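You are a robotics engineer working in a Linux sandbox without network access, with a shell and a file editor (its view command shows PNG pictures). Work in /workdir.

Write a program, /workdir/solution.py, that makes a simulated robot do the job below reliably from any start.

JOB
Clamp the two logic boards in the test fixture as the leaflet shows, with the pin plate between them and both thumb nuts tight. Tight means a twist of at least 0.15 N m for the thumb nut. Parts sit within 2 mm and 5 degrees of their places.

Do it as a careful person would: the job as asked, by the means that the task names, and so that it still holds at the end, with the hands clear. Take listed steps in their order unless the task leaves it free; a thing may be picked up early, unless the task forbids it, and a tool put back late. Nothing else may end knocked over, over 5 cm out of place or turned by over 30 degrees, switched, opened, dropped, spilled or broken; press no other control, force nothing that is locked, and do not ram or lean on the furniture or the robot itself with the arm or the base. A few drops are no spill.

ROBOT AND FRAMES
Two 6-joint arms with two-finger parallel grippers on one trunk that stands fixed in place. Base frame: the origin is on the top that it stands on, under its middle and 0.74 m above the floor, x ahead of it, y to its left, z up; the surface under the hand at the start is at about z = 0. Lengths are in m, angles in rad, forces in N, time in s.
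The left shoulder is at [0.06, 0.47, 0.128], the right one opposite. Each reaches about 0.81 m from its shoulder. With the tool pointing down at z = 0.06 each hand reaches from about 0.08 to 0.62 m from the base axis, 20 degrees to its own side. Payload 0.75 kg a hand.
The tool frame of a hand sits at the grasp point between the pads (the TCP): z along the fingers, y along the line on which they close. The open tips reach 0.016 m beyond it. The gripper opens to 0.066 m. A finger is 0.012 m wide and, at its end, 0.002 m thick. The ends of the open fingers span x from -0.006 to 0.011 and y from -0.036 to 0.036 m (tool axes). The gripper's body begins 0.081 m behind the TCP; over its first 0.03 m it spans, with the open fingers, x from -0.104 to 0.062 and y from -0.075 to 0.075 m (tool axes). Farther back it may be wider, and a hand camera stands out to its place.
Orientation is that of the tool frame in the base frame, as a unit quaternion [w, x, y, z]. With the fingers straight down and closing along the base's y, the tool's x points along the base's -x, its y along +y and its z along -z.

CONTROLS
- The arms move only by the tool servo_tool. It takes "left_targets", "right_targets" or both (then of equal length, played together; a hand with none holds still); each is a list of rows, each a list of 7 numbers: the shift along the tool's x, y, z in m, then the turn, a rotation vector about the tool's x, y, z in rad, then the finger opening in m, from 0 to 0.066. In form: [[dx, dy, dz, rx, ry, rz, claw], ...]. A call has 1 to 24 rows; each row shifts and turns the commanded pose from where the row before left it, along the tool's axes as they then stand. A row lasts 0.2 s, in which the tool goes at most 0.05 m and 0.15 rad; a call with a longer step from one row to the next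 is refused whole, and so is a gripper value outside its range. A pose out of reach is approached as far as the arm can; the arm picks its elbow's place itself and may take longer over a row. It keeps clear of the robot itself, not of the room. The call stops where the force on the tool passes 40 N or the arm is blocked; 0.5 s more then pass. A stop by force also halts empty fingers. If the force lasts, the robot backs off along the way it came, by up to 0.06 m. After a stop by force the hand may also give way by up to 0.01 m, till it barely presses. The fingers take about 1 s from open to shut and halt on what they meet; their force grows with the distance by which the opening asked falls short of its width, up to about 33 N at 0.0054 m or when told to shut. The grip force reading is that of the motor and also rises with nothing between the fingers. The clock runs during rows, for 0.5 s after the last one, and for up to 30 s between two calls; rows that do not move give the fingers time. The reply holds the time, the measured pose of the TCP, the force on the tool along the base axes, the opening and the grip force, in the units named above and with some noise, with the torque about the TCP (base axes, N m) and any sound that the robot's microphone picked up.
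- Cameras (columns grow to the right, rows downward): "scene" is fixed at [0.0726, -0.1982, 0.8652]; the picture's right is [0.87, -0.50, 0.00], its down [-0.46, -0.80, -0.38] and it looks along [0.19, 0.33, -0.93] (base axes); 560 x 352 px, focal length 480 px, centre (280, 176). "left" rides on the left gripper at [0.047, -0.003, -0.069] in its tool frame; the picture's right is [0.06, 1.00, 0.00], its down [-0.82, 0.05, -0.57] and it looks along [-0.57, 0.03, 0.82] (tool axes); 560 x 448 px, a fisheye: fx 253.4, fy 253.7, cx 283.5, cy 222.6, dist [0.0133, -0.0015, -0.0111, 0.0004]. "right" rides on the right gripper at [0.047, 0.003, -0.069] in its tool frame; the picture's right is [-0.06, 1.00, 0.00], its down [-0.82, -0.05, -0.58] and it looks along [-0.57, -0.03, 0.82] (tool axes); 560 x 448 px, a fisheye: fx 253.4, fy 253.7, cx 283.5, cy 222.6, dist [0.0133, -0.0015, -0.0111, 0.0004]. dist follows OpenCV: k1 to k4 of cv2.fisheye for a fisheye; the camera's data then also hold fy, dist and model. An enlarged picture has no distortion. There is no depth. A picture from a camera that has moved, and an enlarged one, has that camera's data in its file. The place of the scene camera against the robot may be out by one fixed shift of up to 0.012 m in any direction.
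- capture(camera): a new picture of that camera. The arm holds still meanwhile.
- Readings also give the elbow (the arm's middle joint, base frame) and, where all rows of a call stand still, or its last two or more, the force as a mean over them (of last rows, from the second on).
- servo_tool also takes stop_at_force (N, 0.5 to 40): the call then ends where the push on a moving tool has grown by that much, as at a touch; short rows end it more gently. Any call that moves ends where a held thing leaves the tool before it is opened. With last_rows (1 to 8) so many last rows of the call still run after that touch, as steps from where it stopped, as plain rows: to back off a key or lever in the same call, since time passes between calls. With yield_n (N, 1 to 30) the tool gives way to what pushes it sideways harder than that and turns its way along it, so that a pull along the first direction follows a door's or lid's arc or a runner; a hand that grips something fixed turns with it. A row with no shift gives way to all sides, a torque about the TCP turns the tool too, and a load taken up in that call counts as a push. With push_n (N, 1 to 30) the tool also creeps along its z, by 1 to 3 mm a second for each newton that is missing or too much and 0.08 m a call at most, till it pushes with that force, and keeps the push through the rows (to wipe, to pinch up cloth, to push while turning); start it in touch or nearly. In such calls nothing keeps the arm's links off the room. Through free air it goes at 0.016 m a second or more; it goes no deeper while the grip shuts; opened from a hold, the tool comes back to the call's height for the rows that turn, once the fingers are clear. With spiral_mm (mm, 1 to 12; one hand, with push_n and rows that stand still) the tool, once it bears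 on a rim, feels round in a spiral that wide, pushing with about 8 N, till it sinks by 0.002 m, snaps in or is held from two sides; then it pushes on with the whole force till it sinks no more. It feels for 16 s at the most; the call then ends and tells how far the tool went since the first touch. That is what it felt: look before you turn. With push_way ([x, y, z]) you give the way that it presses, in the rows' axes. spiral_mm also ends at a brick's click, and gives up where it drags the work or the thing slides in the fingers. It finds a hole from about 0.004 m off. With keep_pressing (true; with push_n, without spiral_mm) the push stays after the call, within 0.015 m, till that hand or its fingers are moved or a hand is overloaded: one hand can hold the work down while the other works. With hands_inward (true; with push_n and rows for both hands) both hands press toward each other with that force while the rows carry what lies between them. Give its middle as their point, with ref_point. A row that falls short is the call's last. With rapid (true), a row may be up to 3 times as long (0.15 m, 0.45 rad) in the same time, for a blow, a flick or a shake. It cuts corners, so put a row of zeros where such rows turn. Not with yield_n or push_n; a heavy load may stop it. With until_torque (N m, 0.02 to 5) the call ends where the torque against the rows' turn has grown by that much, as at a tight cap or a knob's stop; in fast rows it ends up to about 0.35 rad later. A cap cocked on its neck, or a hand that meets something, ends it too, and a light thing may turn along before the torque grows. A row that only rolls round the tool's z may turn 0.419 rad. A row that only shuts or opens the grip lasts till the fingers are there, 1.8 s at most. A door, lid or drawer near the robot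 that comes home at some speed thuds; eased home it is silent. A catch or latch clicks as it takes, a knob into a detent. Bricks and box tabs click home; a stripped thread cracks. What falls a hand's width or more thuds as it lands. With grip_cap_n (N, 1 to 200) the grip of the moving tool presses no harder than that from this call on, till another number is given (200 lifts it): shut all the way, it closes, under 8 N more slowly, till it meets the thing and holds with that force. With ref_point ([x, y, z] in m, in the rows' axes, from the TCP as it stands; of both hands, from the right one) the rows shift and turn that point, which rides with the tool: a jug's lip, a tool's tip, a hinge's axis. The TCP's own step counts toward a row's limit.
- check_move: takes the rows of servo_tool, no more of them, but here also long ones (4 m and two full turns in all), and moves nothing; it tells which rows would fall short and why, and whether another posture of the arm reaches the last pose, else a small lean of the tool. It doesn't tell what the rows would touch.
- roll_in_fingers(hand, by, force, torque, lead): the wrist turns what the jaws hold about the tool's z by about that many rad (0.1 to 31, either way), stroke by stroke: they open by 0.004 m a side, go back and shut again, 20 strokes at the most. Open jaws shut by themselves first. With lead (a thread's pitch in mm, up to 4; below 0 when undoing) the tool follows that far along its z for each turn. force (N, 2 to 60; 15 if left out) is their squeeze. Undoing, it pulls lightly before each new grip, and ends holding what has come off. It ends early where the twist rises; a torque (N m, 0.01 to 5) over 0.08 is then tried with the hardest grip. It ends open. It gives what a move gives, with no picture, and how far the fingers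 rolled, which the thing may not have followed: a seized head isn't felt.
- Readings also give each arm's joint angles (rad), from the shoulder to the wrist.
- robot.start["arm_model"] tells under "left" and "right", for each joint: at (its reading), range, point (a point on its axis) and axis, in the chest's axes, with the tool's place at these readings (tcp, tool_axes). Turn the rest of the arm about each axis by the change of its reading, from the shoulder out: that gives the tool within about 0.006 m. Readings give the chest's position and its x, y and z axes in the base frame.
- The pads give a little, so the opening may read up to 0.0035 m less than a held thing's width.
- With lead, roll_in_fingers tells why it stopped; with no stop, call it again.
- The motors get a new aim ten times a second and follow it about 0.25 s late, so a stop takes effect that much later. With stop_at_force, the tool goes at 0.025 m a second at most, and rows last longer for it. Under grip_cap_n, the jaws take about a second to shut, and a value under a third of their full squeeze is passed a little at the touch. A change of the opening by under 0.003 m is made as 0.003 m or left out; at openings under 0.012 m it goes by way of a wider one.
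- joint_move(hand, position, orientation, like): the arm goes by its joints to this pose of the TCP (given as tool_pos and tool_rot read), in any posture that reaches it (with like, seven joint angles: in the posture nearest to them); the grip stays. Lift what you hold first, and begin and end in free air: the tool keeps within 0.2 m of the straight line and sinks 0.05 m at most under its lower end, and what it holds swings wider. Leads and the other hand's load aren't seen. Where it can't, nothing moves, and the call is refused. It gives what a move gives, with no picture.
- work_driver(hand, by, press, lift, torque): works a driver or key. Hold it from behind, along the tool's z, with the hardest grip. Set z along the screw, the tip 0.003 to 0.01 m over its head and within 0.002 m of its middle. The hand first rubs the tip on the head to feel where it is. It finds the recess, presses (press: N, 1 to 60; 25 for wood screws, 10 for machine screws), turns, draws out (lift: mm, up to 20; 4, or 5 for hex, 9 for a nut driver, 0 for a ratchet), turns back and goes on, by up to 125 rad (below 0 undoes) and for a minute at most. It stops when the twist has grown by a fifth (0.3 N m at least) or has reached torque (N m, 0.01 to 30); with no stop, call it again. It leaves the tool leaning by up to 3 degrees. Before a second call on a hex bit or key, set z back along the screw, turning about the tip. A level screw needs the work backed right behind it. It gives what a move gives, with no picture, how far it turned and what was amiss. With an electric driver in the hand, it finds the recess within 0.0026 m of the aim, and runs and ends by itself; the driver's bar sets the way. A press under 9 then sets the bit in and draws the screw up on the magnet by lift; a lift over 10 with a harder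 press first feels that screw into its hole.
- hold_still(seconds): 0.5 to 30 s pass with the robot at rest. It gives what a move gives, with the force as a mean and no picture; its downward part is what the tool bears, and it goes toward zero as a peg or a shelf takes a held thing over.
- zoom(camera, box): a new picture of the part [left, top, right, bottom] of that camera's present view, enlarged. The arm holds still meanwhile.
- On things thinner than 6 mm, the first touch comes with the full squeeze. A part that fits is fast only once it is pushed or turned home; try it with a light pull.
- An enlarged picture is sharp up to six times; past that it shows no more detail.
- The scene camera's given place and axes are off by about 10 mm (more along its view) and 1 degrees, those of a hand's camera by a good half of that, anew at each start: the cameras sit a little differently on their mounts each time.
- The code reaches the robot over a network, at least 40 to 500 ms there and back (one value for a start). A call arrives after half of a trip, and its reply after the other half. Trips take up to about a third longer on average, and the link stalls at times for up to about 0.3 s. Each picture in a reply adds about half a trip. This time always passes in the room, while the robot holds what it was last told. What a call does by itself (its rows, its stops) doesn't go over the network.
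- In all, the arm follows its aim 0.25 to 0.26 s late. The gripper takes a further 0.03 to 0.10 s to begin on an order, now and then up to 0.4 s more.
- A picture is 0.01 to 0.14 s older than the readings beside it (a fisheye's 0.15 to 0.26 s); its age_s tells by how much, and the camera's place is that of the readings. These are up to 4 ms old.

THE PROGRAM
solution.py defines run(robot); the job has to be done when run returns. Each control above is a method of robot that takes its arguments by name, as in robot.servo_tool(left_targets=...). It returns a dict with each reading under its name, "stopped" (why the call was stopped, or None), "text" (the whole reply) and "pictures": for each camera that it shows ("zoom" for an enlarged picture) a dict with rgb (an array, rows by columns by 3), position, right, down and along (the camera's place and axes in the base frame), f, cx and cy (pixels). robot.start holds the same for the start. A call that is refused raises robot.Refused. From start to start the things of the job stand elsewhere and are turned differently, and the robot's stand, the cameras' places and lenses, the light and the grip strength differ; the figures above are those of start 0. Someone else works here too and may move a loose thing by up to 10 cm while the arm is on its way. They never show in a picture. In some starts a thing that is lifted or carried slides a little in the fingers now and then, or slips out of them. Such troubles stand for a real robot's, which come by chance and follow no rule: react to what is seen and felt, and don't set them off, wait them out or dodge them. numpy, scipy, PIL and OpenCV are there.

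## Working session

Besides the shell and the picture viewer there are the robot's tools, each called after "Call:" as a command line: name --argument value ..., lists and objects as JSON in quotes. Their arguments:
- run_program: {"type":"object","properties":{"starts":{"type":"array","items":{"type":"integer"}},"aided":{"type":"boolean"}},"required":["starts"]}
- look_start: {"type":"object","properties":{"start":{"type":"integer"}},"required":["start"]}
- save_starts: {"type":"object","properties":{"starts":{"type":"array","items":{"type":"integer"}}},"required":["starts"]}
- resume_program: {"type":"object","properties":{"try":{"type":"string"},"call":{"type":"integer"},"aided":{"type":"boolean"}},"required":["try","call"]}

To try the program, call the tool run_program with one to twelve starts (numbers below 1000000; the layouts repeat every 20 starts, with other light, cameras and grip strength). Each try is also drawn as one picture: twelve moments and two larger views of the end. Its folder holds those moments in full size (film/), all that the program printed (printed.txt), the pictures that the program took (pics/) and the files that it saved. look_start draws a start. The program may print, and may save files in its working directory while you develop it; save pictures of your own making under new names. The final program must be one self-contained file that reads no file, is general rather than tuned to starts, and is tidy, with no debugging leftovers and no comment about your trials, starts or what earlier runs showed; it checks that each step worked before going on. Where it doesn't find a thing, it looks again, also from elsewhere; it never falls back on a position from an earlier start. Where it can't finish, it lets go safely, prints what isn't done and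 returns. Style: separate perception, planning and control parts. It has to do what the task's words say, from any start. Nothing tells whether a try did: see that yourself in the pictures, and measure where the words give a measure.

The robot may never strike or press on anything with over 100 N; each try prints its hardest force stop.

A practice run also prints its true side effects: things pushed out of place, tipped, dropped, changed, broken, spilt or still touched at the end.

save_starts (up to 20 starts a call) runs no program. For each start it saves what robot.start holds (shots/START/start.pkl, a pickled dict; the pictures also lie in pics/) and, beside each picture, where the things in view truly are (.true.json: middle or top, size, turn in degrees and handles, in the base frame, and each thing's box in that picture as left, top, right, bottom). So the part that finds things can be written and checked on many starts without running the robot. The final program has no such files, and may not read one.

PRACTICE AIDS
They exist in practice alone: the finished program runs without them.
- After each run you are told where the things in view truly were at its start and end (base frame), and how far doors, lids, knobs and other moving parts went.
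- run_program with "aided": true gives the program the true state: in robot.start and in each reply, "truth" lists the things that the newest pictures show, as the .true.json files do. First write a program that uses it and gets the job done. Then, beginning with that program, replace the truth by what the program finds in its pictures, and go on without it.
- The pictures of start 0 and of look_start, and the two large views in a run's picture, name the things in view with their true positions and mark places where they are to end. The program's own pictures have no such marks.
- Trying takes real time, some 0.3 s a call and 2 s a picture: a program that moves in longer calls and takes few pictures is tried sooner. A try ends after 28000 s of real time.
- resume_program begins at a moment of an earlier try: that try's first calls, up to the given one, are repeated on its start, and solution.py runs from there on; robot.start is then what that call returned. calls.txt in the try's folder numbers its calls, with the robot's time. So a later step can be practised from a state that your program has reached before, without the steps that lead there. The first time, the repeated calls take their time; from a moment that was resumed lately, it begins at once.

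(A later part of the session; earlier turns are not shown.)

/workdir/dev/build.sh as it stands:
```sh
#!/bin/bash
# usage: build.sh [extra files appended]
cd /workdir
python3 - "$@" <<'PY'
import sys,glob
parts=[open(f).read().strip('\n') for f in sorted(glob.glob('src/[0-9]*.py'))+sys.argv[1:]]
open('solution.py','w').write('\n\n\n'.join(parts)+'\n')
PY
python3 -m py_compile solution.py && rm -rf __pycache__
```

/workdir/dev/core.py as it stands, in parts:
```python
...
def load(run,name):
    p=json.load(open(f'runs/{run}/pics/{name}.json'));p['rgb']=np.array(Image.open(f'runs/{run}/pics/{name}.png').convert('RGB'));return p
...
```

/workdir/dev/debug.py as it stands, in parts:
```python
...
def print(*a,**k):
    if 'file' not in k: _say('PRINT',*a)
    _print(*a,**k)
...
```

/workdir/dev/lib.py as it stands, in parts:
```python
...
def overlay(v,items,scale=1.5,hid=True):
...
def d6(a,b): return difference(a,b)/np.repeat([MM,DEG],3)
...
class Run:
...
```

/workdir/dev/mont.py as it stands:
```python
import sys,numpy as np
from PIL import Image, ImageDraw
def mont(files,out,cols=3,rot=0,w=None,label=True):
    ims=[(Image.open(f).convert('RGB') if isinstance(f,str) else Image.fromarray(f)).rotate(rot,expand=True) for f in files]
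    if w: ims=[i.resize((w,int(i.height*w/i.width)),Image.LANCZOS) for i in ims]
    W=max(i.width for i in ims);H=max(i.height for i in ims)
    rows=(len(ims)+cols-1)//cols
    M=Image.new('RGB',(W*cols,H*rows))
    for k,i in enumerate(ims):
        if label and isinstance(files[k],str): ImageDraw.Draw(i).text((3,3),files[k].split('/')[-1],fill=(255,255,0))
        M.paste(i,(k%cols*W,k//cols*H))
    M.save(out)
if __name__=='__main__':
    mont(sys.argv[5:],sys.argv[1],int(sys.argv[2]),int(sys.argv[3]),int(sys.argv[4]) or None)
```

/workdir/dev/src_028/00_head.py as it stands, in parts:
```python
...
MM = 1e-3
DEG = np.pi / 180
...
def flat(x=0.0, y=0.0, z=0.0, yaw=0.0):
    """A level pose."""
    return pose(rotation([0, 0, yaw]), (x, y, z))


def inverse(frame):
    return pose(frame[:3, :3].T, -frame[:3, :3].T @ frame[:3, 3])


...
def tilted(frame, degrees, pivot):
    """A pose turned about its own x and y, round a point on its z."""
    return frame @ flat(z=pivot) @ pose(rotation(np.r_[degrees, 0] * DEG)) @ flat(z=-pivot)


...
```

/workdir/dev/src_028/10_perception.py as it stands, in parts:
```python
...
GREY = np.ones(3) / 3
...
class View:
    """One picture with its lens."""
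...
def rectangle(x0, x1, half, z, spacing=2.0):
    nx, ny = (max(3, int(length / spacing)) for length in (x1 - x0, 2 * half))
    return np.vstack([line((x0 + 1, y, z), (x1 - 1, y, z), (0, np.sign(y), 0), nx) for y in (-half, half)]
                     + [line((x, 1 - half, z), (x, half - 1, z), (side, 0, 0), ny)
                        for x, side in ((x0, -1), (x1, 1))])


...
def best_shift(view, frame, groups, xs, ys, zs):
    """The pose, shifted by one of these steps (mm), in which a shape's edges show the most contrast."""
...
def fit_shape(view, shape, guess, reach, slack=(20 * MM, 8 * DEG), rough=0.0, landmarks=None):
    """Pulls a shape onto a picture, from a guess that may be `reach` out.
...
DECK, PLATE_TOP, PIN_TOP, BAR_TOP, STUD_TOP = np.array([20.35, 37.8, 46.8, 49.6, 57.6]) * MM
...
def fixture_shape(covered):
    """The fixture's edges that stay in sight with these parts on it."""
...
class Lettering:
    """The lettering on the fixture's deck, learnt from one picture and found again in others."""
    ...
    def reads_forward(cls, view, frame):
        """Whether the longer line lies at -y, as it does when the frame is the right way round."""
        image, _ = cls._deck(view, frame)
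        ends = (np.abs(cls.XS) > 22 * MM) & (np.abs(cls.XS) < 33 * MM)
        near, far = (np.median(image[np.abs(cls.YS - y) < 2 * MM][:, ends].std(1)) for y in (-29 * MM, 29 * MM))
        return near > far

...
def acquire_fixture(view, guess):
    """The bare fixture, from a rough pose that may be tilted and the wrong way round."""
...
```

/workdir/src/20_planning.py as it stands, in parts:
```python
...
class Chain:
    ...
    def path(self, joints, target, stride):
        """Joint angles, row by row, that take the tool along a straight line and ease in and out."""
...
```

View /workdir/pics/a.png

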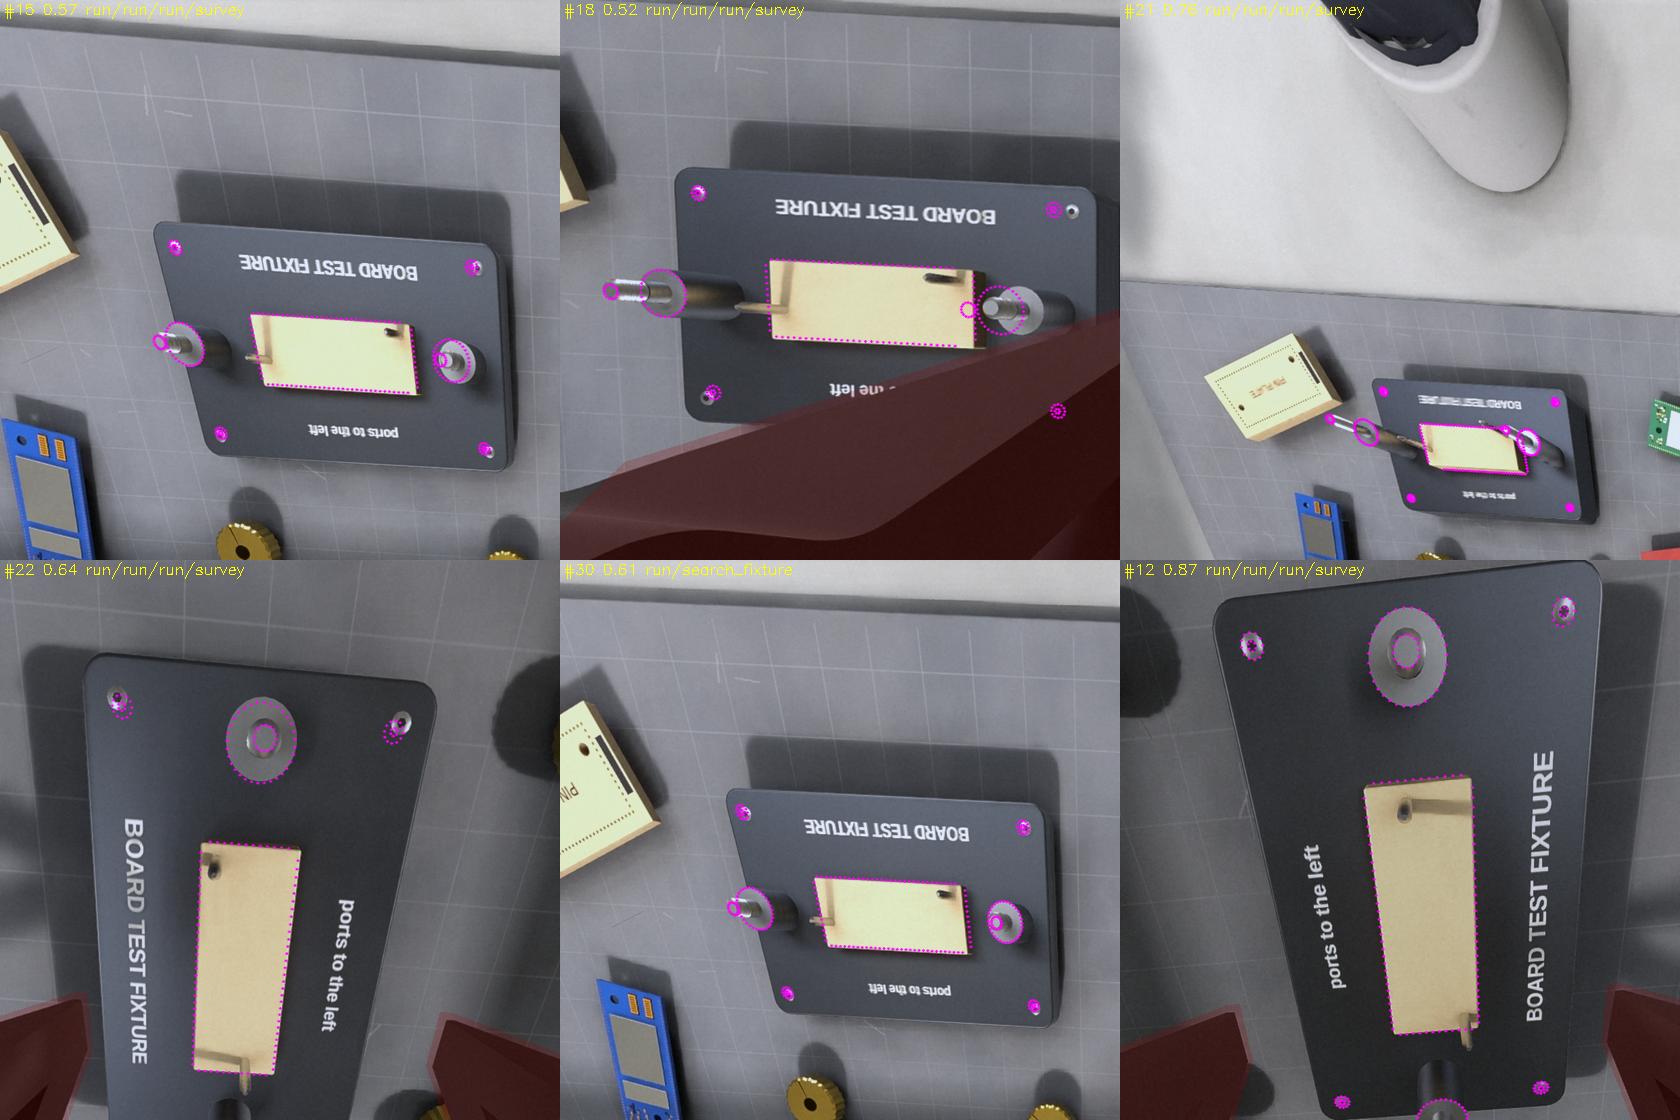

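```bash
cd /workdir && nproc && cat > dev/acqstat.py <<'EOF'
exec(open('/workdir/dev/lib.py').read())
from multiprocessing import Pool
import time
def collect():
    out=[];seen=set()
    for d in sorted(glob.glob('runs/0[23]*_start*'))[::-1]:
        s=d.split('start')[1]
        if s in seen or not os.path.exists(d+'/log.pkl'): continue
        try: r=Run(d[5:])
        except Exception as e: continue
        seen.add(s)
        for i,e in enumerate(r.log):
            if e[0]=='acquire_fixture':
                g=e[3][0];out.append((d[5:],i,r.pics[e[1]],e[2],g,e[5],np.linalg.norm(g[:3,3])<0.19))
    pickle.dump(out,open('dev/acq.pkl','wb'))
if not os.path.exists('dev/acq.pkl'): collect()
D=pickle.load(open('dev/acq.pkl','rb'))
if len(sys.argv)>1: exec(open(sys.argv[1]).read())
def view_of(d):
    p,g=d[2];v=View({**p,'rgb':cv2.imdecode(p['png'],1)},g);v.hidden=cv2.imdecode(d[3],0);return v
def one(d):
    cv2.setNumThreads(1);t=time.process_time();f=acquire_fixture(view_of(d),d[4]);return f.frame,f.support,f.share,time.process_time()-t
if __name__=='__main__':
    with Pool(os.cpu_count()) as p: R=p.map(one,D,1)
    pickle.dump(R,open('dev/acq_res.pkl','wb'))
    for close in (True,False):
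        old=np.array([d[5][2] for d in D if d[6]==close]);new=np.array([r[2] for d,r in zip(D,R) if d[6]==close])
        b=[0,.4,.5,.6,.65,.7,.75,.8,.85,.9,1.01]
        print('close' if close else 'far',b);print(' old',np.histogram(old,b)[0]);print(' new',np.histogram(new,b)[0])
    print('time mean/max',np.mean([r[3] for r in R]),np.max([r[3] for r in R]))
    for d,r in zip(D,R):
        e=d6(d[5][0],r[0])
        if max(r[2],d[5][2])>.55 and (np.abs(e[3:]).max()>(.8 if d[6] else 1.5) or r[2]<.75): print(d[0],d[1],'close' if d[6] else 'far',f'{d[5][2]:.2f} -> {r[2]:.2f}',np.round(e,1))
EOF
OMP_NUM_THREADS=1 python3 dev/acqstat.py
```

```text
2
close [0, 0.4, 0.5, 0.6, 0.65, 0.7, 0.75, 0.8, 0.85, 0.9, 1.01]
 old [ 1  1  0  1  0  0  2  1  6 74]
 new [ 1  1  0  1  0  0  2  1  6 74]
far [0, 0.4, 0.5, 0.6, 0.65, 0.7, 0.75, 0.8, 0.85, 0.9, 1.01]
 old [23  3  5  2  0  1  8 11 11 55]
 new [23  3  5  2  0  1  8 11 11 55]
time mean/max 0.14944093477073167 0.4972811909999999
032_start219 15 far 0.57 -> 0.57 [0. 0. 0. 0. 0. 0.]
032_start219 22 close 0.64 -> 0.64 [0. 0. 0. 0. 0. 0.]
032_start219 30 far 0.61 -> 0.61 [0. 0. 0. 0. 0. 0.]
032_start201 6 far 0.72 -> 0.72 [0. 0. 0. 0. 0. 0.]
031_start6 13 far 0.61 -> 0.61 [0. 0. 0. 0. 0. 0.]
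```

```bash
cd /workdir && cat > dev/acq_v1.py <<'EOF'
def block_top(eye):
    return [(rectangle(-31.05, 31.05, 12.1, 27.85), GREY, 1)]
def acquire_fixture(view, guess):
    best = None
    tilts = sorted(product((0, -3.5, 3.5, -7, 7), repeat=2), key=np.linalg.norm)[:21]
    for tilt, shape in product(tilts, (block_shape, block_top)):
        frame = fit_shape(view, shape, tilted(guess, tilt, DECK), 5 * MM, (30 * MM, 0.4 * DEG)).frame
        fit = fit_shape(view, fixture_shape(()), frame, 2 * MM)
        if best is None or fit.share > best.share:
            best = fit
        if best.share > 0.85:
            break
    turn = 0 if Lettering.reads_forward(view, best.frame) else np.pi
    return fit_shape(view, fixture_shape(()), best.frame @ flat(yaw=turn), 1 * MM)
EOF
OMP_NUM_THREADS=1 python3 dev/acqstat.py dev/acq_v1.py
cat > dev/acq_v2.py <<'EOF'
def acquire_fixture(view, guess):
    best, shape, steps = None, fixture_shape(()), np.arange(-3, 3.1, 0.5)
    for tilt in sorted(product((0, -3.5, 3.5, -7, 7), repeat=2), key=np.linalg.norm)[:21]:
        frame = fit_shape(view, block_shape, tilted(guess, tilt, DECK), 5 * MM, (30 * MM, 0.4 * DEG)).frame
        frame = best_shift(view, frame, shape(inverse(frame)[:3, 3] / MM), steps, steps, 3 * steps)
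        fit = fit_shape(view, shape, frame, 2 * MM)
        if best is None or fit.share > best.share:
            best = fit
        if best.share > 0.85:
            break
    turn = 0 if Lettering.reads_forward(view, best.frame) else np.pi
    return fit_shape(view, fixture_shape(()), best.frame @ flat(yaw=turn), 1 * MM)
EOF
OMP_NUM_THREADS=1 python3 dev/acqstat.py dev/acq_v2.py
```

```text
close [0, 0.4, 0.5, 0.6, 0.65, 0.7, 0.75, 0.8, 0.85, 0.9, 1.01]
 old [ 1  1  0  1  0  0  2  1  6 74]
 new [ 1  0  0  1  0  1  2  1  6 74]
far [0, 0.4, 0.5, 0.6, 0.65, 0.7, 0.75, 0.8, 0.85, 0.9, 1.01]
 old [23  3  5  2  0  1  8 11 11 55]
 new [23  2  1  0  1  2 11  9 13 57]
time mean/max 0.23548125785365867 0.9653051210000001
032_start219 22 close 0.64 -> 0.72 [-2.1  0.3  3.2  0.4  2.5  0.2]
032_start219 30 far 0.61 -> 0.80 [-3.1  1.   5.1  1.6  2.2 -0.1]
032_start201 1 far 0.49 -> 0.68 [  4.1   1.1 -11.8   2.1  -9.   -0. ]
032_start201 6 far 0.72 -> 0.72 [0. 0. 0. 0. 0. 0.]
031_start6 13 far 0.61 -> 0.73 [-0.6 -1.2  0.8 -1.6  0.5 -0.1]
031_start13 14 close 0.48 -> 0.60 [-1.  -1.2  1.2 -2.8  2.5 -0.2]
031_start13 21 far 0.52 -> 0.87 [0.8 0.  0.1 0.  5.7 2.3]
029_start18 15 far 0.53 -> 0.94 [-1.9  0.5  2.9 -0.1 -4.2  1. ]
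024_start12 13 far 0.52 -> 0.93 [-3.4 -0.4  6.  -2.  -1.7 -0.3]
close [0, 0.4, 0.5, 0.6, 0.65, 0.7, 0.75, 0.8, 0.85, 0.9, 1.01]
 old [ 1  1  0  1  0  0  2  1  6 74]
 new [ 0  0  0  0  0  1  2  1  7 75]
far [0, 0.4, 0.5, 0.6, 0.65, 0.7, 0.75, 0.8, 0.85, 0.9, 1.01]
 old [23  3  5  2  0  1  8 11 11 55]
 new [23  0  1  0  1  2  8 12 14 58]
time mean/max 0.5092781766731708 1.912828134999998
032_start219 18 far 0.52 -> 0.75 [-6.1  1.3  6.5  2.1 -2.7  0.1]
032_start219 22 close 0.64 -> 0.72 [-2.1  0.3  3.2  0.4  2.5  0.2]
032_start219 30 far 0.61 -> 0.80 [-3.1  1.   5.1  1.6  2.2 -0.1]
032_start201 1 far 0.49 -> 0.68 [  4.    1.1 -11.8   2.1  -9.   -0. ]
032_start201 6 far 0.72 -> 0.72 [-0. -0. -0. -0. -0. -0.]
031_start6 13 far 0.61 -> 0.74 [-0.6 -1.2  0.8 -1.6  0.5 -0.1]
031_start13 14 close 0.48 -> 0.92 [-0.3 -2.5  0.7 -5.4 -0.2 -0.1]
031_start13 17 far 0.39 -> 0.91 [  8.2  -2.1 -14.8  -1.7 -10.2   0.7]
031_start13 21 far 0.52 -> 0.86 [ 0.9 -0.   0.1 -0.   5.7  2.3]
029_start18 15 far 0.53 -> 0.94 [-1.9  0.5  2.9 -0.1 -4.2  1. ]
027_start2 15 close 0.35 -> 0.98 [-5.2 -2.3 -0.3 -4.7  1.6 -0.1]
024_start12 13 far 0.52 -> 0.93 [-3.4 -0.4  6.  -2.  -1.7 -0.3]
```

```bash
cd /workdir && cat > dev/acqshow.py <<'EOF'
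exec(open('/workdir/dev/lib.py').read())
D=pickle.load(open('dev/acq.pkl','rb'));R=pickle.load(open('dev/acq_res.pkl','rb'))
ims=[]
for d,r in zip(D,R):
    if f'{d[0]}:{d[1]}' in sys.argv[1:]:
        p,g=d[2];v=View({**p,'rgb':cv2.imdecode(p['png'],1)},g)
        im=overlay(v,[(fixture_shape(()),r[0])],1.0,False);cv2.putText(im,f'{d[0]}:{d[1]} {r[2]:.2f}',(3,14),0,.5,(255,255,0));ims.append(im)
mont(ims,'pics/a.png',3)
EOF
python3 dev/acqshow.py 032_start219:22 032_start201:1 032_start201:6
```

```text
(no output)
```

View /workdir/pics/a.png

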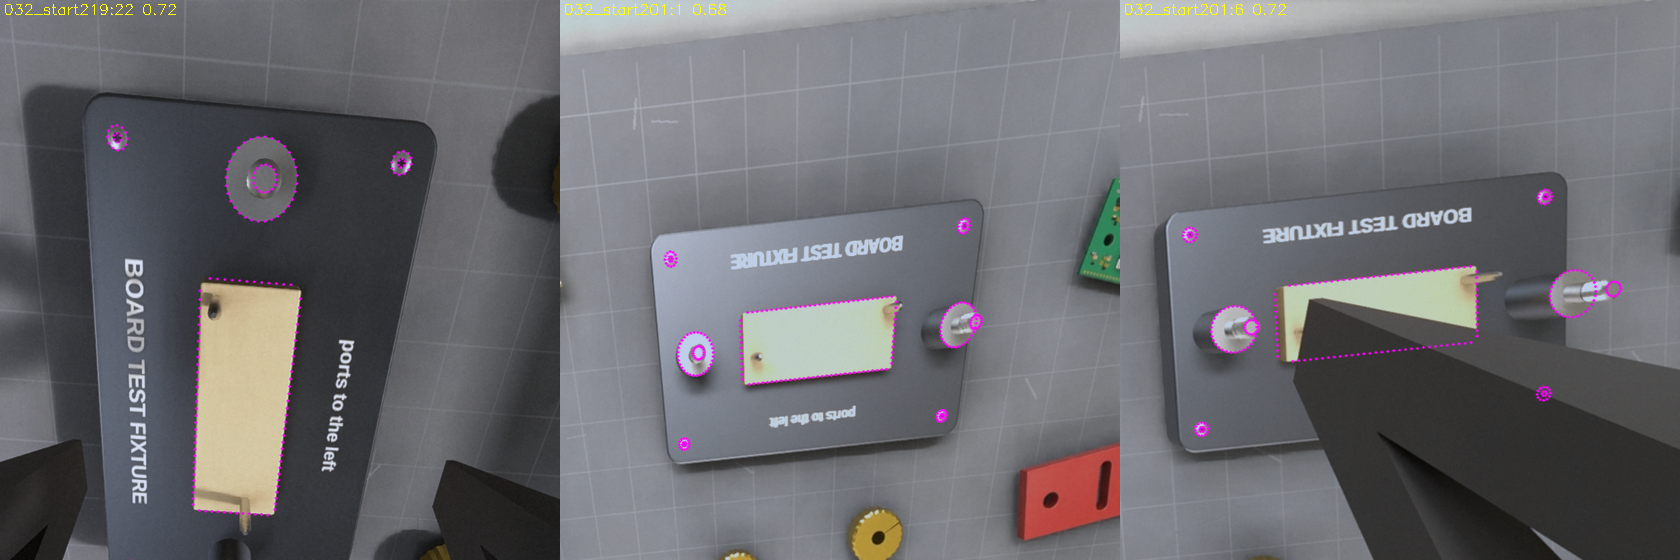

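```bash
cd /workdir && python3 - <<'EOF'
def sub(path, old, new):
    s=open(path).read(); assert s.count(old)==1,(path,old,s.count(old)); open(path,'w').write(s.replace(old,new))
P='src/10_perception.py'
sub(P,'''    best = None
    for tilt in sorted(product((0, -3.5''','''    best, shape, steps = None, fixture_shape(()), np.arange(-3, 3.1, 0.5)
    for tilt in sorted(product((0, -3.5''')
sub(P,'''        fit = fit_shape(view, fixture_shape(()), frame, 2 * MM)
''','''        frame = best_shift(view, frame, shape(inverse(frame)[:3, 3] / MM), steps, steps, 3 * steps)
        fit = fit_shape(view, shape, frame, 2 * MM)
''')
sub(P,'''    return fit_shape(view, fixture_shape(()), best.frame @ flat(yaw=turn), 1 * MM)''','''    return fit_shape(view, shape, best.frame @ flat(yaw=turn), 1 * MM)''')
EOF
dev/build.sh dev/debug.py
```

```text
(no output)
```

Call:
run_program --starts '[219,305,308,309,311,312,314,318,326,340,362,375]'

```text
start 219: the program ran to its end; ended at 780 s after 603 calls; force stops 0; side effects: none; picture: runs/033_start219/film.png
truly, at the start (base frame, m): green logic board middle [0.185, 0.125, 0.016], turned -104.0 degrees; pin plate middle [0.172, -0.17, 0.017], turned -69.0 degrees; blue logic board middle [0.272, -0.175, 0.016], turned -12.0 degrees; pressure bar middle [0.27, 0.145, 0.018], turned -81.0 degrees; thumb nut middle [0.292, 0.036, 0.014], turned -130.0 degrees; thumb nut middle [0.286, -0.088, 0.014], turned -161.0 degrees; test fixture leaflet middle [0.488, -0.088, 0.133], turned -89.0 degrees; test fixture middle [0.205, -0.025, 0.035], turned -90.0 degrees; grey job board middle [0.23, -0.025, 0.007], turned -90.0 degrees; pencil middle [0.553, -0.419, 0.089], turned -29.0 degrees; marker pen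 middle [0.583, -0.418, 0.072], turned 17.0 degrees; pen middle [0.556, -0.45, 0.075], turned 29.0 degrees; pen middle [0.605, -0.421, 0.075], turned -152.0 degrees; pen pot middle [0.581, -0.435, 0.049], turned -90.0 degrees; pen middle [0.579, -0.463, 0.075], turned 91.0 degrees; pencil middle [0.608, -0.45, 0.089], turned 150.0 degrees
truly, at the end (base frame, m): green logic board middle [0.205, -0.024, 0.036], turned -90.0 degrees; pin plate middle [0.205, -0.025, 0.041], turned -90.0 degrees; blue logic board middle [0.205, -0.025, 0.045], turned -90.0 degrees; pressure bar middle [0.205, -0.024, 0.051], turned -90.0 degrees; thumb nut middle [0.205, 0.028, 0.063], turned 73.0 degrees; thumb nut middle [0.204, -0.076, 0.063], turned -116.0 degrees; pencil middle [0.553, -0.419, 0.089], turned -29.0 degrees; marker pen middle [0.583, -0.418, 0.072], turned 17.0 degrees; test fixture leaflet middle [0.488, -0.088, 0.133], turned -89.0 degrees; pen middle [0.605, -0.421, 0.075], turned -152.0 degrees; tissue box middle [0.55, 0.505, 0.085], turned -82.0 degrees; pen pot middle [0.581, -0.435, 0.049], turned -90.0 degrees; duct tape middle [0.55, -0.56, 0.024], turned -90.0 degrees; test fixture middle [0.205, -0.024, 0.035], turned -90.0 degrees; grey job board middle [0.23, -0.025, 0.007], turned -90.0 degrees
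Done: the boards are clamped and both thumb nuts are tight.

start 305: the program ran to its end; ended at 778 s after 547 calls; force stops 0; side effects: none; picture: runs/033_start305/film.png
truly, at the start (base frame, m): green logic board middle [0.185, 0.175, 0.016], turned -104.0 degrees; pin plate middle [0.172, -0.12, 0.017], turned -69.0 degrees; blue logic board middle [0.272, -0.125, 0.016], turned -12.0 degrees; pressure bar middle [0.27, 0.195, 0.018], turned -81.0 degrees; thumb nut middle [0.3, 0.06, 0.014], turned 90.0 degrees; thumb nut middle [0.316, -0.035, 0.014], turned 50.0 degrees; test fixture leaflet middle [0.504, 0.011, 0.133], turned -89.0 degrees; test fixture middle [0.205, 0.025, 0.035], turned -90.0 degrees; grey job board middle [0.23, 0.025, 0.007], turned -90.0 degrees; pencil middle [0.553, -0.369, 0.089], turned -29.0 degrees; marker pen middle [0.583, -0.368, 0.072], turned 17.0 degrees; pen middle [0.556, -0.4, 0.075], turned 29.0 degrees; pen middle [0.605, -0.371, 0.075], turned -152.0 degrees; pen pot middle [0.581, -0.384, 0.049], turned -90.0 degrees; pen middle [0.58, -0.412, 0.075], turned 91.0 degrees
truly, at the end (base frame, m): green logic board middle [0.204, 0.024, 0.036], turned -90.0 degrees; pin plate middle [0.204, 0.025, 0.041], turned -91.0 degrees; blue logic board middle [0.204, 0.025, 0.045], turned -91.0 degrees; pressure bar middle [0.205, 0.025, 0.051], turned -91.0 degrees; thumb nut middle [0.205, 0.077, 0.063], turned -116.0 degrees; thumb nut middle [0.204, -0.027, 0.063], turned 97.0 degrees; pencil middle [0.553, -0.369, 0.089], turned -29.0 degrees; pen middle [0.556, -0.4, 0.075], turned 29.0 degrees; marker pen middle [0.583, -0.368, 0.072], turned 17.0 degrees; pen middle [0.58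, -0.412, 0.075], turned 91.0 degrees; pen middle [0.605, -0.371, 0.075], turned -152.0 degrees; pencil middle [0.608, -0.4, 0.089], turned 150.0 degrees; pen pot middle [0.581, -0.384, 0.049], turned -90.0 degrees; tissue box middle [0.55, 0.555, 0.085], turned -82.0 degrees; test fixture leaflet middle [0.504, 0.011, 0.133], turned -89.0 degrees; grey job board middle [0.23, 0.025, 0.007], turned -90.0 degrees
green logic board: it slipped out of the fingers
blue logic board: the right arm stopped in row 1 (right hand): the held thing left the tool; the commanded pose is now the measured one
Done: the boards are clamped and both thumb nuts are tight.

start 308: the program ran to its end; ended at 874 s after 686 calls; force stops 0; side effects: none; picture: runs/033_start308/film.png
truly, at the start (base frame, m): green logic board middle [0.135, 0.175, 0.016], turned -104.0 degrees; pin plate middle [0.122, -0.12, 0.017], turned -69.0 degrees; blue logic board middle [0.222, -0.125, 0.016], turned -12.0 degrees; pressure bar middle [0.22, 0.195, 0.018], turned -81.0 degrees; thumb nut middle [0.243, 0.035, 0.014], turned 22.0 degrees; thumb nut middle [0.25, -0.01, 0.014], turned 90.0 degrees; test fixture leaflet middle [0.457, 0.004, 0.133], turned -96.0 degrees; grey job board middle [0.18, 0.025, 0.007], turned -90.0 degrees; test fixture middle [0.155, 0.025, 0.035], turned -90.0 degrees; pencil middle [0.503, -0.369, 0.089], turned -29.0 degrees; marker pen middle [0.533, -0.368, 0.072], turned 17.0 degrees; pen middle [0.506, -0.4, 0.075], turned 29.0 degrees; pen pot middle [0.531, -0.384, 0.049], turned -90.0 degrees; pen middle [0.53, -0.412, 0.075], turned 91.0 degrees; pencil middle [0.558, -0.4, 0.089], turned 150.0 degrees
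truly, at the end (base frame, m): green logic board middle [0.154, 0.021, 0.036], turned -91.0 degrees; pin plate middle [0.155, 0.02, 0.041], turned -91.0 degrees; blue logic board middle [0.154, 0.02, 0.045], turned -91.0 degrees; pressure bar middle [0.155, 0.02, 0.051], turned -91.0 degrees; thumb nut middle [0.156, 0.072, 0.063], turned 162.0 degrees; thumb nut middle [0.153, -0.032, 0.063], turned 141.0 degrees; pencil middle [0.503, -0.369, 0.089], turned -29.0 degrees; pen middle [0.506, -0.4, 0.075], turned 29.0 degrees; marker pen middle [0.533, -0.368, 0.072], turned 17.0 degrees; pen middle [0.53, -0.412, 0.075], turned 91.0 degrees; pen middle [0.555, -0.371, 0.075], turned -152.0 degrees; pencil middle [0.558, -0.4, 0.089], turned 150.0 degrees; pen pot middle [0.531, -0.384, 0.049], turned -90.0 degrees; duct tape middle [0.5, -0.51, 0.024], turned -90.0 degrees; tissue box middle [0.5, 0.555, 0.085], turned -82.0 degrees; test fixture leaflet middle [0.457, 0.004, 0.133], turned -96.0 degrees
thumb nut: it does not come tight
Done: the boards are clamped and both thumb nuts are tight.

start 309: the program ran to its end; ended at 793 s after 570 calls; force stops 0; side effects: none; picture: runs/033_start309/film.png
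truly, at the start (base frame, m): green logic board middle [0.235, 0.125, 0.016], turned -104.0 degrees; pin plate middle [0.222, -0.17, 0.017], turned -69.0 degrees; blue logic board middle [0.322, -0.175, 0.016], turned -12.0 degrees; pressure bar middle [0.32, 0.145, 0.018], turned -81.0 degrees; thumb nut middle [0.35, 0.01, 0.014], turned 90.0 degrees; thumb nut middle [0.35, -0.06, 0.014], turned 90.0 degrees; test fixture middle [0.255, -0.025, 0.035], turned -90.0 degrees; grey job board middle [0.28, -0.025, 0.007], turned -90.0 degrees; test fixture leaflet middle [0.535, -0.087, 0.133], turned -88.0 degrees; pencil middle [0.603, -0.419, 0.089], turned -29.0 degrees
truly, at the end (base frame, m): green logic board middle [0.254, -0.025, 0.036], turned -91.0 degrees; pin plate middle [0.255, -0.025, 0.041], turned -91.0 degrees; blue logic board middle [0.254, -0.026, 0.045], turned -91.0 degrees; pressure bar middle [0.255, -0.026, 0.051], turned -91.0 degrees; thumb nut middle [0.255, 0.027, 0.063], turned -130.0 degrees; thumb nut middle [0.254, -0.077, 0.063], turned 130.0 degrees; test fixture leaflet middle [0.535, -0.087, 0.133], turned -88.0 degrees; marker pen middle [0.633, -0.418, 0.072], turned 17.0 degrees; tissue box middle [0.6, 0.505, 0.085], turned -82.0 degrees; pen middle [0.655, -0.421, 0.075], turned -152.0 degrees; pen pot middle [0.631, -0.434, 0.049], turned -90.0 degrees; test fixture middle [0.254, -0.025, 0.035], turned -91.0 degrees; grey job board middle [0.28, -0.025, 0.007], turned -90.0 degrees; duct tape middle [0.6, -0.56, 0.024], turned -90.0 degrees
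Done: the boards are clamped and both thumb nuts are tight.

start 311: the program ran to its end; ended at 658 s after 562 calls; force stops 0; side effects: none; picture: runs/033_start311/film.png
truly, at the start (base frame, m): green logic board middle [0.185, 0.175, 0.016], turned -104.0 degrees; pin plate middle [0.172, -0.12, 0.017], turned -69.0 degrees; blue logic board middle [0.272, -0.125, 0.016], turned -12.0 degrees; pressure bar middle [0.27, 0.195, 0.018], turned -81.0 degrees; thumb nut middle [0.29, 0.078, 0.014], turned -30.0 degrees; thumb nut middle [0.277, 0.0, 0.014], turned 91.0 degrees; test fixture leaflet middle [0.49, -0.047, 0.133], turned -87.0 degrees; test fixture middle [0.205, 0.025, 0.035], turned -90.0 degrees; grey job board middle [0.23, 0.025, 0.007], turned -90.0 degrees; tissue box middle [0.55, 0.555, 0.085], turned -82.0 degrees; pencil middle [0.553, -0.369, 0.089], turned -29.0 degrees; marker pen middle [0.583, -0.368, 0.072], turned 17.0 degrees; pen middle [0.556, -0.4, 0.075], turned 29.0 degrees; pen middle [0.605, -0.371, 0.075], turned -152.0 degrees; pen pot middle [0.581, -0.384, 0.049], turned -90.0 degrees; pen middle [0.58, -0.412, 0.075], turned 91.0 degrees
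truly, at the end (base frame, m): green logic board middle [0.205, 0.024, 0.036], turned -90.0 degrees; pin plate middle [0.204, 0.025, 0.041], turned -90.0 degrees; blue logic board middle [0.204, 0.025, 0.045], turned -90.0 degrees; pressure bar middle [0.204, 0.025, 0.051], turned -90.0 degrees; thumb nut middle [0.205, 0.077, 0.063], turned 169.0 degrees; thumb nut middle [0.204, -0.027, 0.063], turned -173.0 degrees; pencil middle [0.553, -0.369, 0.089], turned -29.0 degrees; pen middle [0.556, -0.4, 0.075], turned 29.0 degrees; marker pen middle [0.583, -0.368, 0.072], turned 17.0 degrees; pen middle [0.58, -0.412, 0.075], turned 91.0 degrees; pen middle [0.605, -0.371, 0.075], turned -152.0 degrees; pencil middle [0.608, -0.4, 0.089], turned 150.0 degrees; pen pot middle [0.581, -0.384, 0.049], turned -90.0 degrees; duct tape middle [0.55, -0.51, 0.024], turned -90.0 degrees; test fixture leaflet middle [0.49, -0.047, 0.133], turned -87.0 degrees; tissue box middle [0.55, 0.555, 0.085], turned -82.0 degrees
Done: the boards are clamped and both thumb nuts are tight.

start 312: the program ran to its end; ended at 698 s after 599 calls; force stops 0; side effects: none; picture: runs/033_start312/film.png
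truly, at the start (base frame, m): green logic board middle [0.185, 0.125, 0.016], turned -104.0 degrees; pin plate middle [0.172, -0.17, 0.017], turned -69.0 degrees; blue logic board middle [0.272, -0.175, 0.016], turned -12.0 degrees; pressure bar middle [0.27, 0.145, 0.018], turned -81.0 degrees; thumb nut middle [0.29, 0.021, 0.014], turned -92.0 degrees; thumb nut middle [0.3, -0.06, 0.014], turned 90.0 degrees; test fixture leaflet middle [0.483, -0.113, 0.133], turned -87.0 degrees; grey job board middle [0.23, -0.025, 0.007], turned -90.0 degrees; test fixture middle [0.205, -0.025, 0.035], turned -90.0 degrees; pencil middle [0.553, -0.419, 0.089], turned -29.0 degrees; pen middle [0.556, -0.45, 0.075], turned 29.0 degrees; marker pen middle [0.583, -0.418, 0.072], turned 17.0 degrees; pen middle [0.605, -0.421, 0.075], turned -152.0 degrees; pen pot middle [0.581, -0.434, 0.049], turned -90.0 degrees; pen middle [0.58, -0.462, 0.075], turned 91.0 degrees; pencil middle [0.608, -0.45, 0.089], turned 150.0 degrees
truly, at the end (base frame, m): pin plate middle [0.205, -0.024, 0.041], turned -90.0 degrees; blue logic board middle [0.204, -0.024, 0.045], turned -90.0 degrees; pressure bar middle [0.204, -0.024, 0.051], turned -90.0 degrees; thumb nut middle [0.205, 0.027, 0.063], turned 114.0 degrees; thumb nut middle [0.204, -0.077, 0.063], turned 162.0 degrees; pencil middle [0.553, -0.419, 0.089], turned -29.0 degrees; pen middle [0.556, -0.45, 0.075], turned 29.0 degrees; test fixture leaflet middle [0.483, -0.113, 0.133], turned -87.0 degrees; marker pen middle [0.583, -0.418, 0.072], turned 17.0 degrees; pen middle [0.58, -0.462, 0.075], turned 91.0 degrees; tissue box middle [0.55, 0.505, 0.085], turned -82.0 degrees; pen middle [0.605, -0.421, 0.075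], turned -152.0 degrees; pencil middle [0.608, -0.45, 0.089], turned 150.0 degrees; pen pot middle [0.581, -0.434, 0.049], turned -90.0 degrees; duct tape middle [0.55, -0.56, 0.024], turned -90.0 degrees; test fixture middle [0.205, -0.025, 0.035], turned -90.0 degrees
thumb nut: lost sight of the thumb nut
Done: the boards are clamped and both thumb nuts are tight.

start 314: the program ran to its end; ended at 682 s after 601 calls; force stops 0; side effects: none; picture: runs/033_start314/film.png
truly, at the start (base frame, m): green logic board middle [0.285, 0.175, 0.016], turned -104.0 degrees; pin plate middle [0.272, -0.12, 0.017], turned -69.0 degrees; blue logic board middle [0.372, -0.125, 0.016], turned -12.0 degrees; pressure bar middle [0.37, 0.195, 0.018], turned -81.0 degrees; thumb nut middle [0.388, 0.051, 0.014], turned 22.0 degrees; thumb nut middle [0.4, -0.01, 0.014], turned 90.0 degrees; test fixture middle [0.305, 0.025, 0.035], turned -90.0 degrees; grey job board middle [0.33, 0.025, 0.007], turned -90.0 degrees; test fixture leaflet middle [0.6, -0.025, 0.133], turned -87.0 degrees; pencil middle [0.653, -0.369, 0.089], turned -29.0 degrees
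truly, at the end (base frame, m): pin plate middle [0.304, 0.025, 0.041], turned -90.0 degrees; blue logic board middle [0.304, 0.026, 0.045], turned -90.0 degrees; pressure bar middle [0.304, 0.025, 0.051], turned -90.0 degrees; thumb nut middle [0.305, 0.077, 0.063], turned -179.0 degrees; thumb nut middle [0.304, -0.027, 0.063], turned 128.0 degrees; pencil middle [0.653, -0.369, 0.089], turned -29.0 degrees; pen middle [0.656, -0.4, 0.075], turned 29.0 degrees; test fixture middle [0.304, 0.025, 0.035], turned -90.0 degrees; pen middle [0.68, -0.412, 0.075], turned 91.0 degrees; marker pen middle [0.683, -0.368, 0.072], turned 17.0 degrees; grey job board middle [0.33, 0.026, 0.007], turned -90.0 degrees; pen pot middle [0.681, -0.384, 0.049], turned -90.0 degrees; pen middle [0.705, -0.371, 0.075], turned -152.0 degrees; pencil middle [0.708, -0.4, 0.089], turned 150.0 degrees; duct tape middle [0.65, -0.51, 0.024], turned -90.0 degrees; tissue box middle [0.65, 0.555, 0.085], turned -82.0 degrees
Done: the boards are clamped and both thumb nuts are tight.

start 318: the program ran to its end; ended at 937 s after 570 calls; force stops 0; side effects: none; picture: runs/033_start318/film.png
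truly, at the start (base frame, m): green logic board middle [0.135, 0.175, 0.016], turned -104.0 degrees; pin plate middle [0.122, -0.12, 0.017], turned -69.0 degrees; blue logic board middle [0.222, -0.125, 0.016], turned -12.0 degrees; pressure bar middle [0.22, 0.195, 0.018], turned -81.0 degrees; thumb nut middle [0.262, 0.053, 0.014], turned 110.0 degrees; thumb nut middle [0.25, -0.01, 0.014], turned 90.0 degrees; test fixture leaflet middle [0.441, 0.043, 0.133], turned -96.0 degrees; grey job board middle [0.18, 0.025, 0.007], turned -90.0 degrees; test fixture middle [0.155, 0.025, 0.035], turned -90.0 degrees; pencil middle [0.503, -0.369, 0.089], turned -29.0 degrees; marker pen middle [0.533, -0.368, 0.072], turned 17.0 degrees; pen middle [0.506, -0.4, 0.075], turned 29.0 degrees; pen middle [0.555, -0.371, 0.075], turned -152.0 degrees; pen pot middle [0.531, -0.384, 0.049], turned -90.0 degrees; pencil middle [0.558, -0.4, 0.089], turned 150.0 degrees; pen middle [0.53, -0.412, 0.075], turned 91.0 degrees
truly, at the end (base frame, m): green logic board middle [0.155, 0.025, 0.036], turned -91.0 degrees; pin plate middle [0.155, 0.025, 0.041], turned -90.0 degrees; blue logic board middle [0.155, 0.025, 0.045], turned -90.0 degrees; pressure bar middle [0.156, 0.025, 0.051], turned -91.0 degrees; thumb nut middle [0.156, 0.077, 0.063], turned -31.0 degrees; thumb nut middle [0.155, -0.027, 0.063], turned 150.0 degrees; pencil middle [0.503, -0.369, 0.089], turned -29.0 degrees; pen middle [0.506, -0.4, 0.075], turned 29.0 degrees; marker pen middle [0.533, -0.368, 0.072], turned 17.0 degrees; pen middle [0.53, -0.412, 0.075], turned 91.0 degrees; pen middle [0.555, -0.371, 0.075], turned -152.0 degrees; pencil middle [0.558, -0.4, 0.089], turned 150.0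 degrees; pen pot middle [0.531, -0.384, 0.049], turned -90.0 degrees; tissue box middle [0.5, 0.555, 0.085], turned -82.0 degrees; duct tape middle [0.5, -0.51, 0.024], turned -90.0 degrees; test fixture leaflet middle [0.441, 0.043, 0.133], turned -96.0 degrees
Done: the boards are clamped and both thumb nuts are tight.

start 326: the program ran to its end; ended at 721 s after 589 calls; force stops 0; side effects: none; picture: runs/033_start326/film.png
truly, at the start (base frame, m): green logic board middle [0.185, 0.125, 0.016], turned -104.0 degrees; pin plate middle [0.172, -0.17, 0.017], turned -69.0 degrees; blue logic board middle [0.272, -0.175, 0.016], turned -12.0 degrees; pressure bar middle [0.27, 0.145, 0.018], turned -81.0 degrees; thumb nut middle [0.313, 0.024, 0.014], turned -45.0 degrees; thumb nut middle [0.3, -0.06, 0.014], turned 90.0 degrees; test fixture leaflet middle [0.495, 0.056, 0.133], turned -85.0 degrees; test fixture middle [0.205, -0.025, 0.035], turned -90.0 degrees; grey job board middle [0.23, -0.025, 0.007], turned -90.0 degrees; pencil middle [0.553, -0.419, 0.089], turned -29.0 degrees; pen middle [0.556, -0.45, 0.075], turned 29.0 degrees; marker pen middle [0.583, -0.418, 0.072], turned 17.0 degrees; pen middle [0.605, -0.421, 0.075], turned -152.0 degrees; pen pot middle [0.581, -0.435, 0.049], turned -90.0 degrees; pen middle [0.579, -0.463, 0.075], turned 91.0 degrees
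truly, at the end (base frame, m): green logic board middle [0.205, -0.025, 0.036], turned -90.0 degrees; pin plate middle [0.205, -0.026, 0.041], turned -90.0 degrees; blue logic board middle [0.205, -0.026, 0.045], turned -90.0 degrees; pressure bar middle [0.206, -0.026, 0.051], turned -90.0 degrees; thumb nut middle [0.206, 0.026, 0.063], turned 88.0 degrees; thumb nut middle [0.205, -0.078, 0.063], turned 135.0 degrees; pencil middle [0.553, -0.419, 0.089], turned -29.0 degrees; pen middle [0.556, -0.45, 0.075], turned 29.0 degrees; marker pen middle [0.583, -0.418, 0.072], turned 17.0 degrees; pen middle [0.605, -0.421, 0.075], turned -152.0 degrees; pencil middle [0.608, -0.45, 0.089], turned 150.0 degrees; tissue box middle [0.55, 0.505, 0.085], turned -82.0 degrees; pen pot middle [0.581, -0.435, 0.049], turned -90.0 degrees; test fixture leaflet middle [0.495, 0.056, 0.133], turned -85.0 degrees; duct tape middle [0.55, -0.56, 0.024], turned -90.0 degrees; test fixture middle [0.205, -0.026, 0.035], turned -90.0 degrees
Done: the boards are clamped and both thumb nuts are tight.

start 340: the program ran to its end; ended at 701 s after 631 calls; force stops 0; side effects: none; picture: runs/033_start340/film.png
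truly, at the start (base frame, m): green logic board middle [0.235, 0.175, 0.016], turned -104.0 degrees; pin plate middle [0.222, -0.12, 0.017], turned -69.0 degrees; blue logic board middle [0.322, -0.125, 0.016], turned -12.0 degrees; pressure bar middle [0.32, 0.195, 0.018], turned -81.0 degrees; thumb nut middle [0.332, 0.069, 0.014], turned 100.0 degrees; thumb nut middle [0.35, -0.01, 0.014], turned 90.0 degrees; test fixture middle [0.255, 0.025, 0.035], turned -90.0 degrees; grey job board middle [0.28, 0.025, 0.007], turned -90.0 degrees; test fixture leaflet middle [0.529, 0.055, 0.133], turned -88.0 degrees; pencil middle [0.603, -0.369, 0.089], turned -29.0 degrees; marker pen middle [0.633, -0.368, 0.072], turned 17.0 degrees; pen middle [0.655, -0.371, 0.075], turned -152.0 degrees
truly, at the end (base frame, m): green logic board middle [0.254, 0.025, 0.036], turned -90.0 degrees; pin plate middle [0.254, 0.026, 0.041], turned -90.0 degrees; blue logic board middle [0.254, 0.026, 0.045], turned -90.0 degrees; pressure bar middle [0.254, 0.026, 0.051], turned -90.0 degrees; thumb nut middle [0.254, 0.078, 0.063], turned -122.0 degrees; thumb nut middle [0.254, -0.026, 0.063], turned 123.0 degrees; pencil middle [0.603, -0.369, 0.089], turned -29.0 degrees; pen middle [0.606, -0.4, 0.075], turned 29.0 degrees; pen middle [0.63, -0.412, 0.075], turned 91.0 degrees; marker pen middle [0.633, -0.368, 0.072], turned 17.0 degrees; pen middle [0.655, -0.371, 0.075], turned -152.0 degrees; pencil middle [0.658, -0.4, 0.089], turned 150.0 degrees; pen pot middle [0.631, -0.384, 0.049], turned -90.0 degrees; test fixture leaflet middle [0.529, 0.055, 0.133], turned -88.0 degrees; test fixture middle [0.254, 0.026, 0.035], turned -90.0 degrees; grey job board middle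 [0.28, 0.025, 0.007], turned -90.0 degrees
blue logic board: the right arm stopped in row 21 (right hand): the held thing left the tool; the commanded pose is now the measured one
pressure bar: the left arm stopped in row 6 (left hand): the held thing left the tool; the commanded pose is now the measured one
Done: the boards are clamped and both thumb nuts are tight.

start 362: the program ran to its end; ended at 664 s after 553 calls; force stops 0; side effects: none; picture: runs/033_start362/film.png
truly, at the start (base frame, m): green logic board middle [0.135, 0.125, 0.016], turned -104.0 degrees; pin plate middle [0.122, -0.17, 0.017], turned -69.0 degrees; blue logic board middle [0.222, -0.175, 0.016], turned -12.0 degrees; pressure bar middle [0.22, 0.145, 0.018], turned -81.0 degrees; thumb nut middle [0.256, -0.006, 0.014], turned 159.0 degrees; thumb nut middle [0.25, -0.06, 0.014], turned 90.0 degrees; test fixture leaflet middle [0.44, -0.031, 0.133], turned -92.0 degrees; grey job board middle [0.18, -0.025, 0.007], turned -90.0 degrees; test fixture middle [0.155, -0.025, 0.035], turned -90.0 degrees; pen middle [0.555, -0.421, 0.075], turned -152.0 degrees; pen pot middle [0.531, -0.434, 0.049], turned -90.0 degrees; pencil middle [0.558, -0.45, 0.089], turned 150.0 degrees; duct tape middle [0.5, -0.56, 0.024], turned -90.0 degrees
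truly, at the end (base frame, m): green logic board middle [0.154, -0.026, 0.036], turned -91.0 degrees; pin plate middle [0.155, -0.026, 0.041], turned -91.0 degrees; blue logic board middle [0.155, -0.026, 0.045], turned -91.0 degrees; pressure bar middle [0.154, -0.026, 0.051], turned -91.0 degrees; thumb nut middle [0.155, 0.026, 0.063], turned 32.0 degrees; thumb nut middle [0.154, -0.078, 0.063], turned -143.0 degrees; pencil middle [0.503, -0.419, 0.089], turned -29.0 degrees; pen middle [0.506, -0.45, 0.075], turned 29.0 degrees; marker pen middle [0.533, -0.418, 0.072], turned 17.0 degrees; pen middle [0.555, -0.421, 0.075], turned -152.0 degrees; tissue box middle [0.5, 0.505, 0.085], turned -82.0 degrees; pen pot middle [0.531, -0.434, 0.049], turned -90.0 degrees; test fixture leaflet middle [0.44, -0.031, 0.133], turned -92.0 degrees; duct tape middle [0.5, -0.56, 0.024], turned -90.0 degrees; grey job board middle [0.18, -0.025, 0.007], turned -90.0 degrees; test fixture middle [0.155, -0.026, 0.035], turned -91.0 degrees
pin plate: the right arm stopped in row 7 (right hand): the held thing left the tool; the commanded pose is now the measured one
Done: the boards are clamped and both thumb nuts are tight.

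start 375: the program ran to its end; ended at 681 s after 555 calls; force stops 0; side effects: none; picture: runs/033_start375/film.png
truly, at the start (base frame, m): green logic board middle [0.185, 0.225, 0.016], turned -104.0 degrees; pin plate middle [0.172, -0.07, 0.017], turned -69.0 degrees; blue logic board middle [0.272, -0.075, 0.016], turned -12.0 degrees; pressure bar middle [0.27, 0.245, 0.018], turned -81.0 degrees; thumb nut middle [0.3, 0.11, 0.014], turned 90.0 degrees; thumb nut middle [0.286, 0.017, 0.014], turned -123.0 degrees; test fixture leaflet middle [0.492, 0.048, 0.133], turned -96.0 degrees; grey job board middle [0.23, 0.075, 0.007], turned -90.0 degrees; test fixture middle [0.205, 0.075, 0.035], turned -90.0 degrees; pencil middle [0.553, -0.319, 0.089], turned -29.0 degrees; tissue box middle [0.55, 0.605, 0.085], turned -82.0 degrees; marker pen middle [0.583, -0.318, 0.072], turned 17.0 degrees; pen middle [0.556, -0.35, 0.075], turned 29.0 degrees; pen middle [0.605, -0.321, 0.075], turned -152.0 degrees; pen pot middle [0.581, -0.334, 0.049], turned -90.0 degrees; pencil middle [0.608, -0.35, 0.089], turned 150.0 degrees
truly, at the end (base frame, m): green logic board middle [0.205, 0.076, 0.036], turned -90.0 degrees; pin plate middle [0.204, 0.076, 0.041], turned -90.0 degrees; blue logic board middle [0.205, 0.076, 0.045], turned -90.0 degrees; pressure bar middle [0.205, 0.076, 0.051], turned -90.0 degrees; thumb nut middle [0.204, 0.128, 0.063], turned -130.0 degrees; thumb nut middle [0.205, 0.024, 0.063], turned -69.0 degrees; pencil middle [0.553, -0.319, 0.089], turned -29.0 degrees; pen middle [0.556, -0.35, 0.075], turned 29.0 degrees; pen middle [0.58, -0.362, 0.075], turned 91.0 degrees; marker pen middle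 [0.583, -0.318, 0.072], turned 17.0 degrees; pencil middle [0.608, -0.35, 0.089], turned 150.0 degrees; pen middle [0.605, -0.321, 0.075], turned -152.0 degrees; pen pot middle [0.581, -0.334, 0.049], turned -90.0 degrees; duct tape middle [0.55, -0.46, 0.024], turned -90.0 degrees; test fixture leaflet middle [0.492, 0.048, 0.133], turned -96.0 degrees; test fixture middle [0.205, 0.076, 0.035], turned -90.0 degrees
Done: the boards are clamped and both thumb nuts are tight.
```

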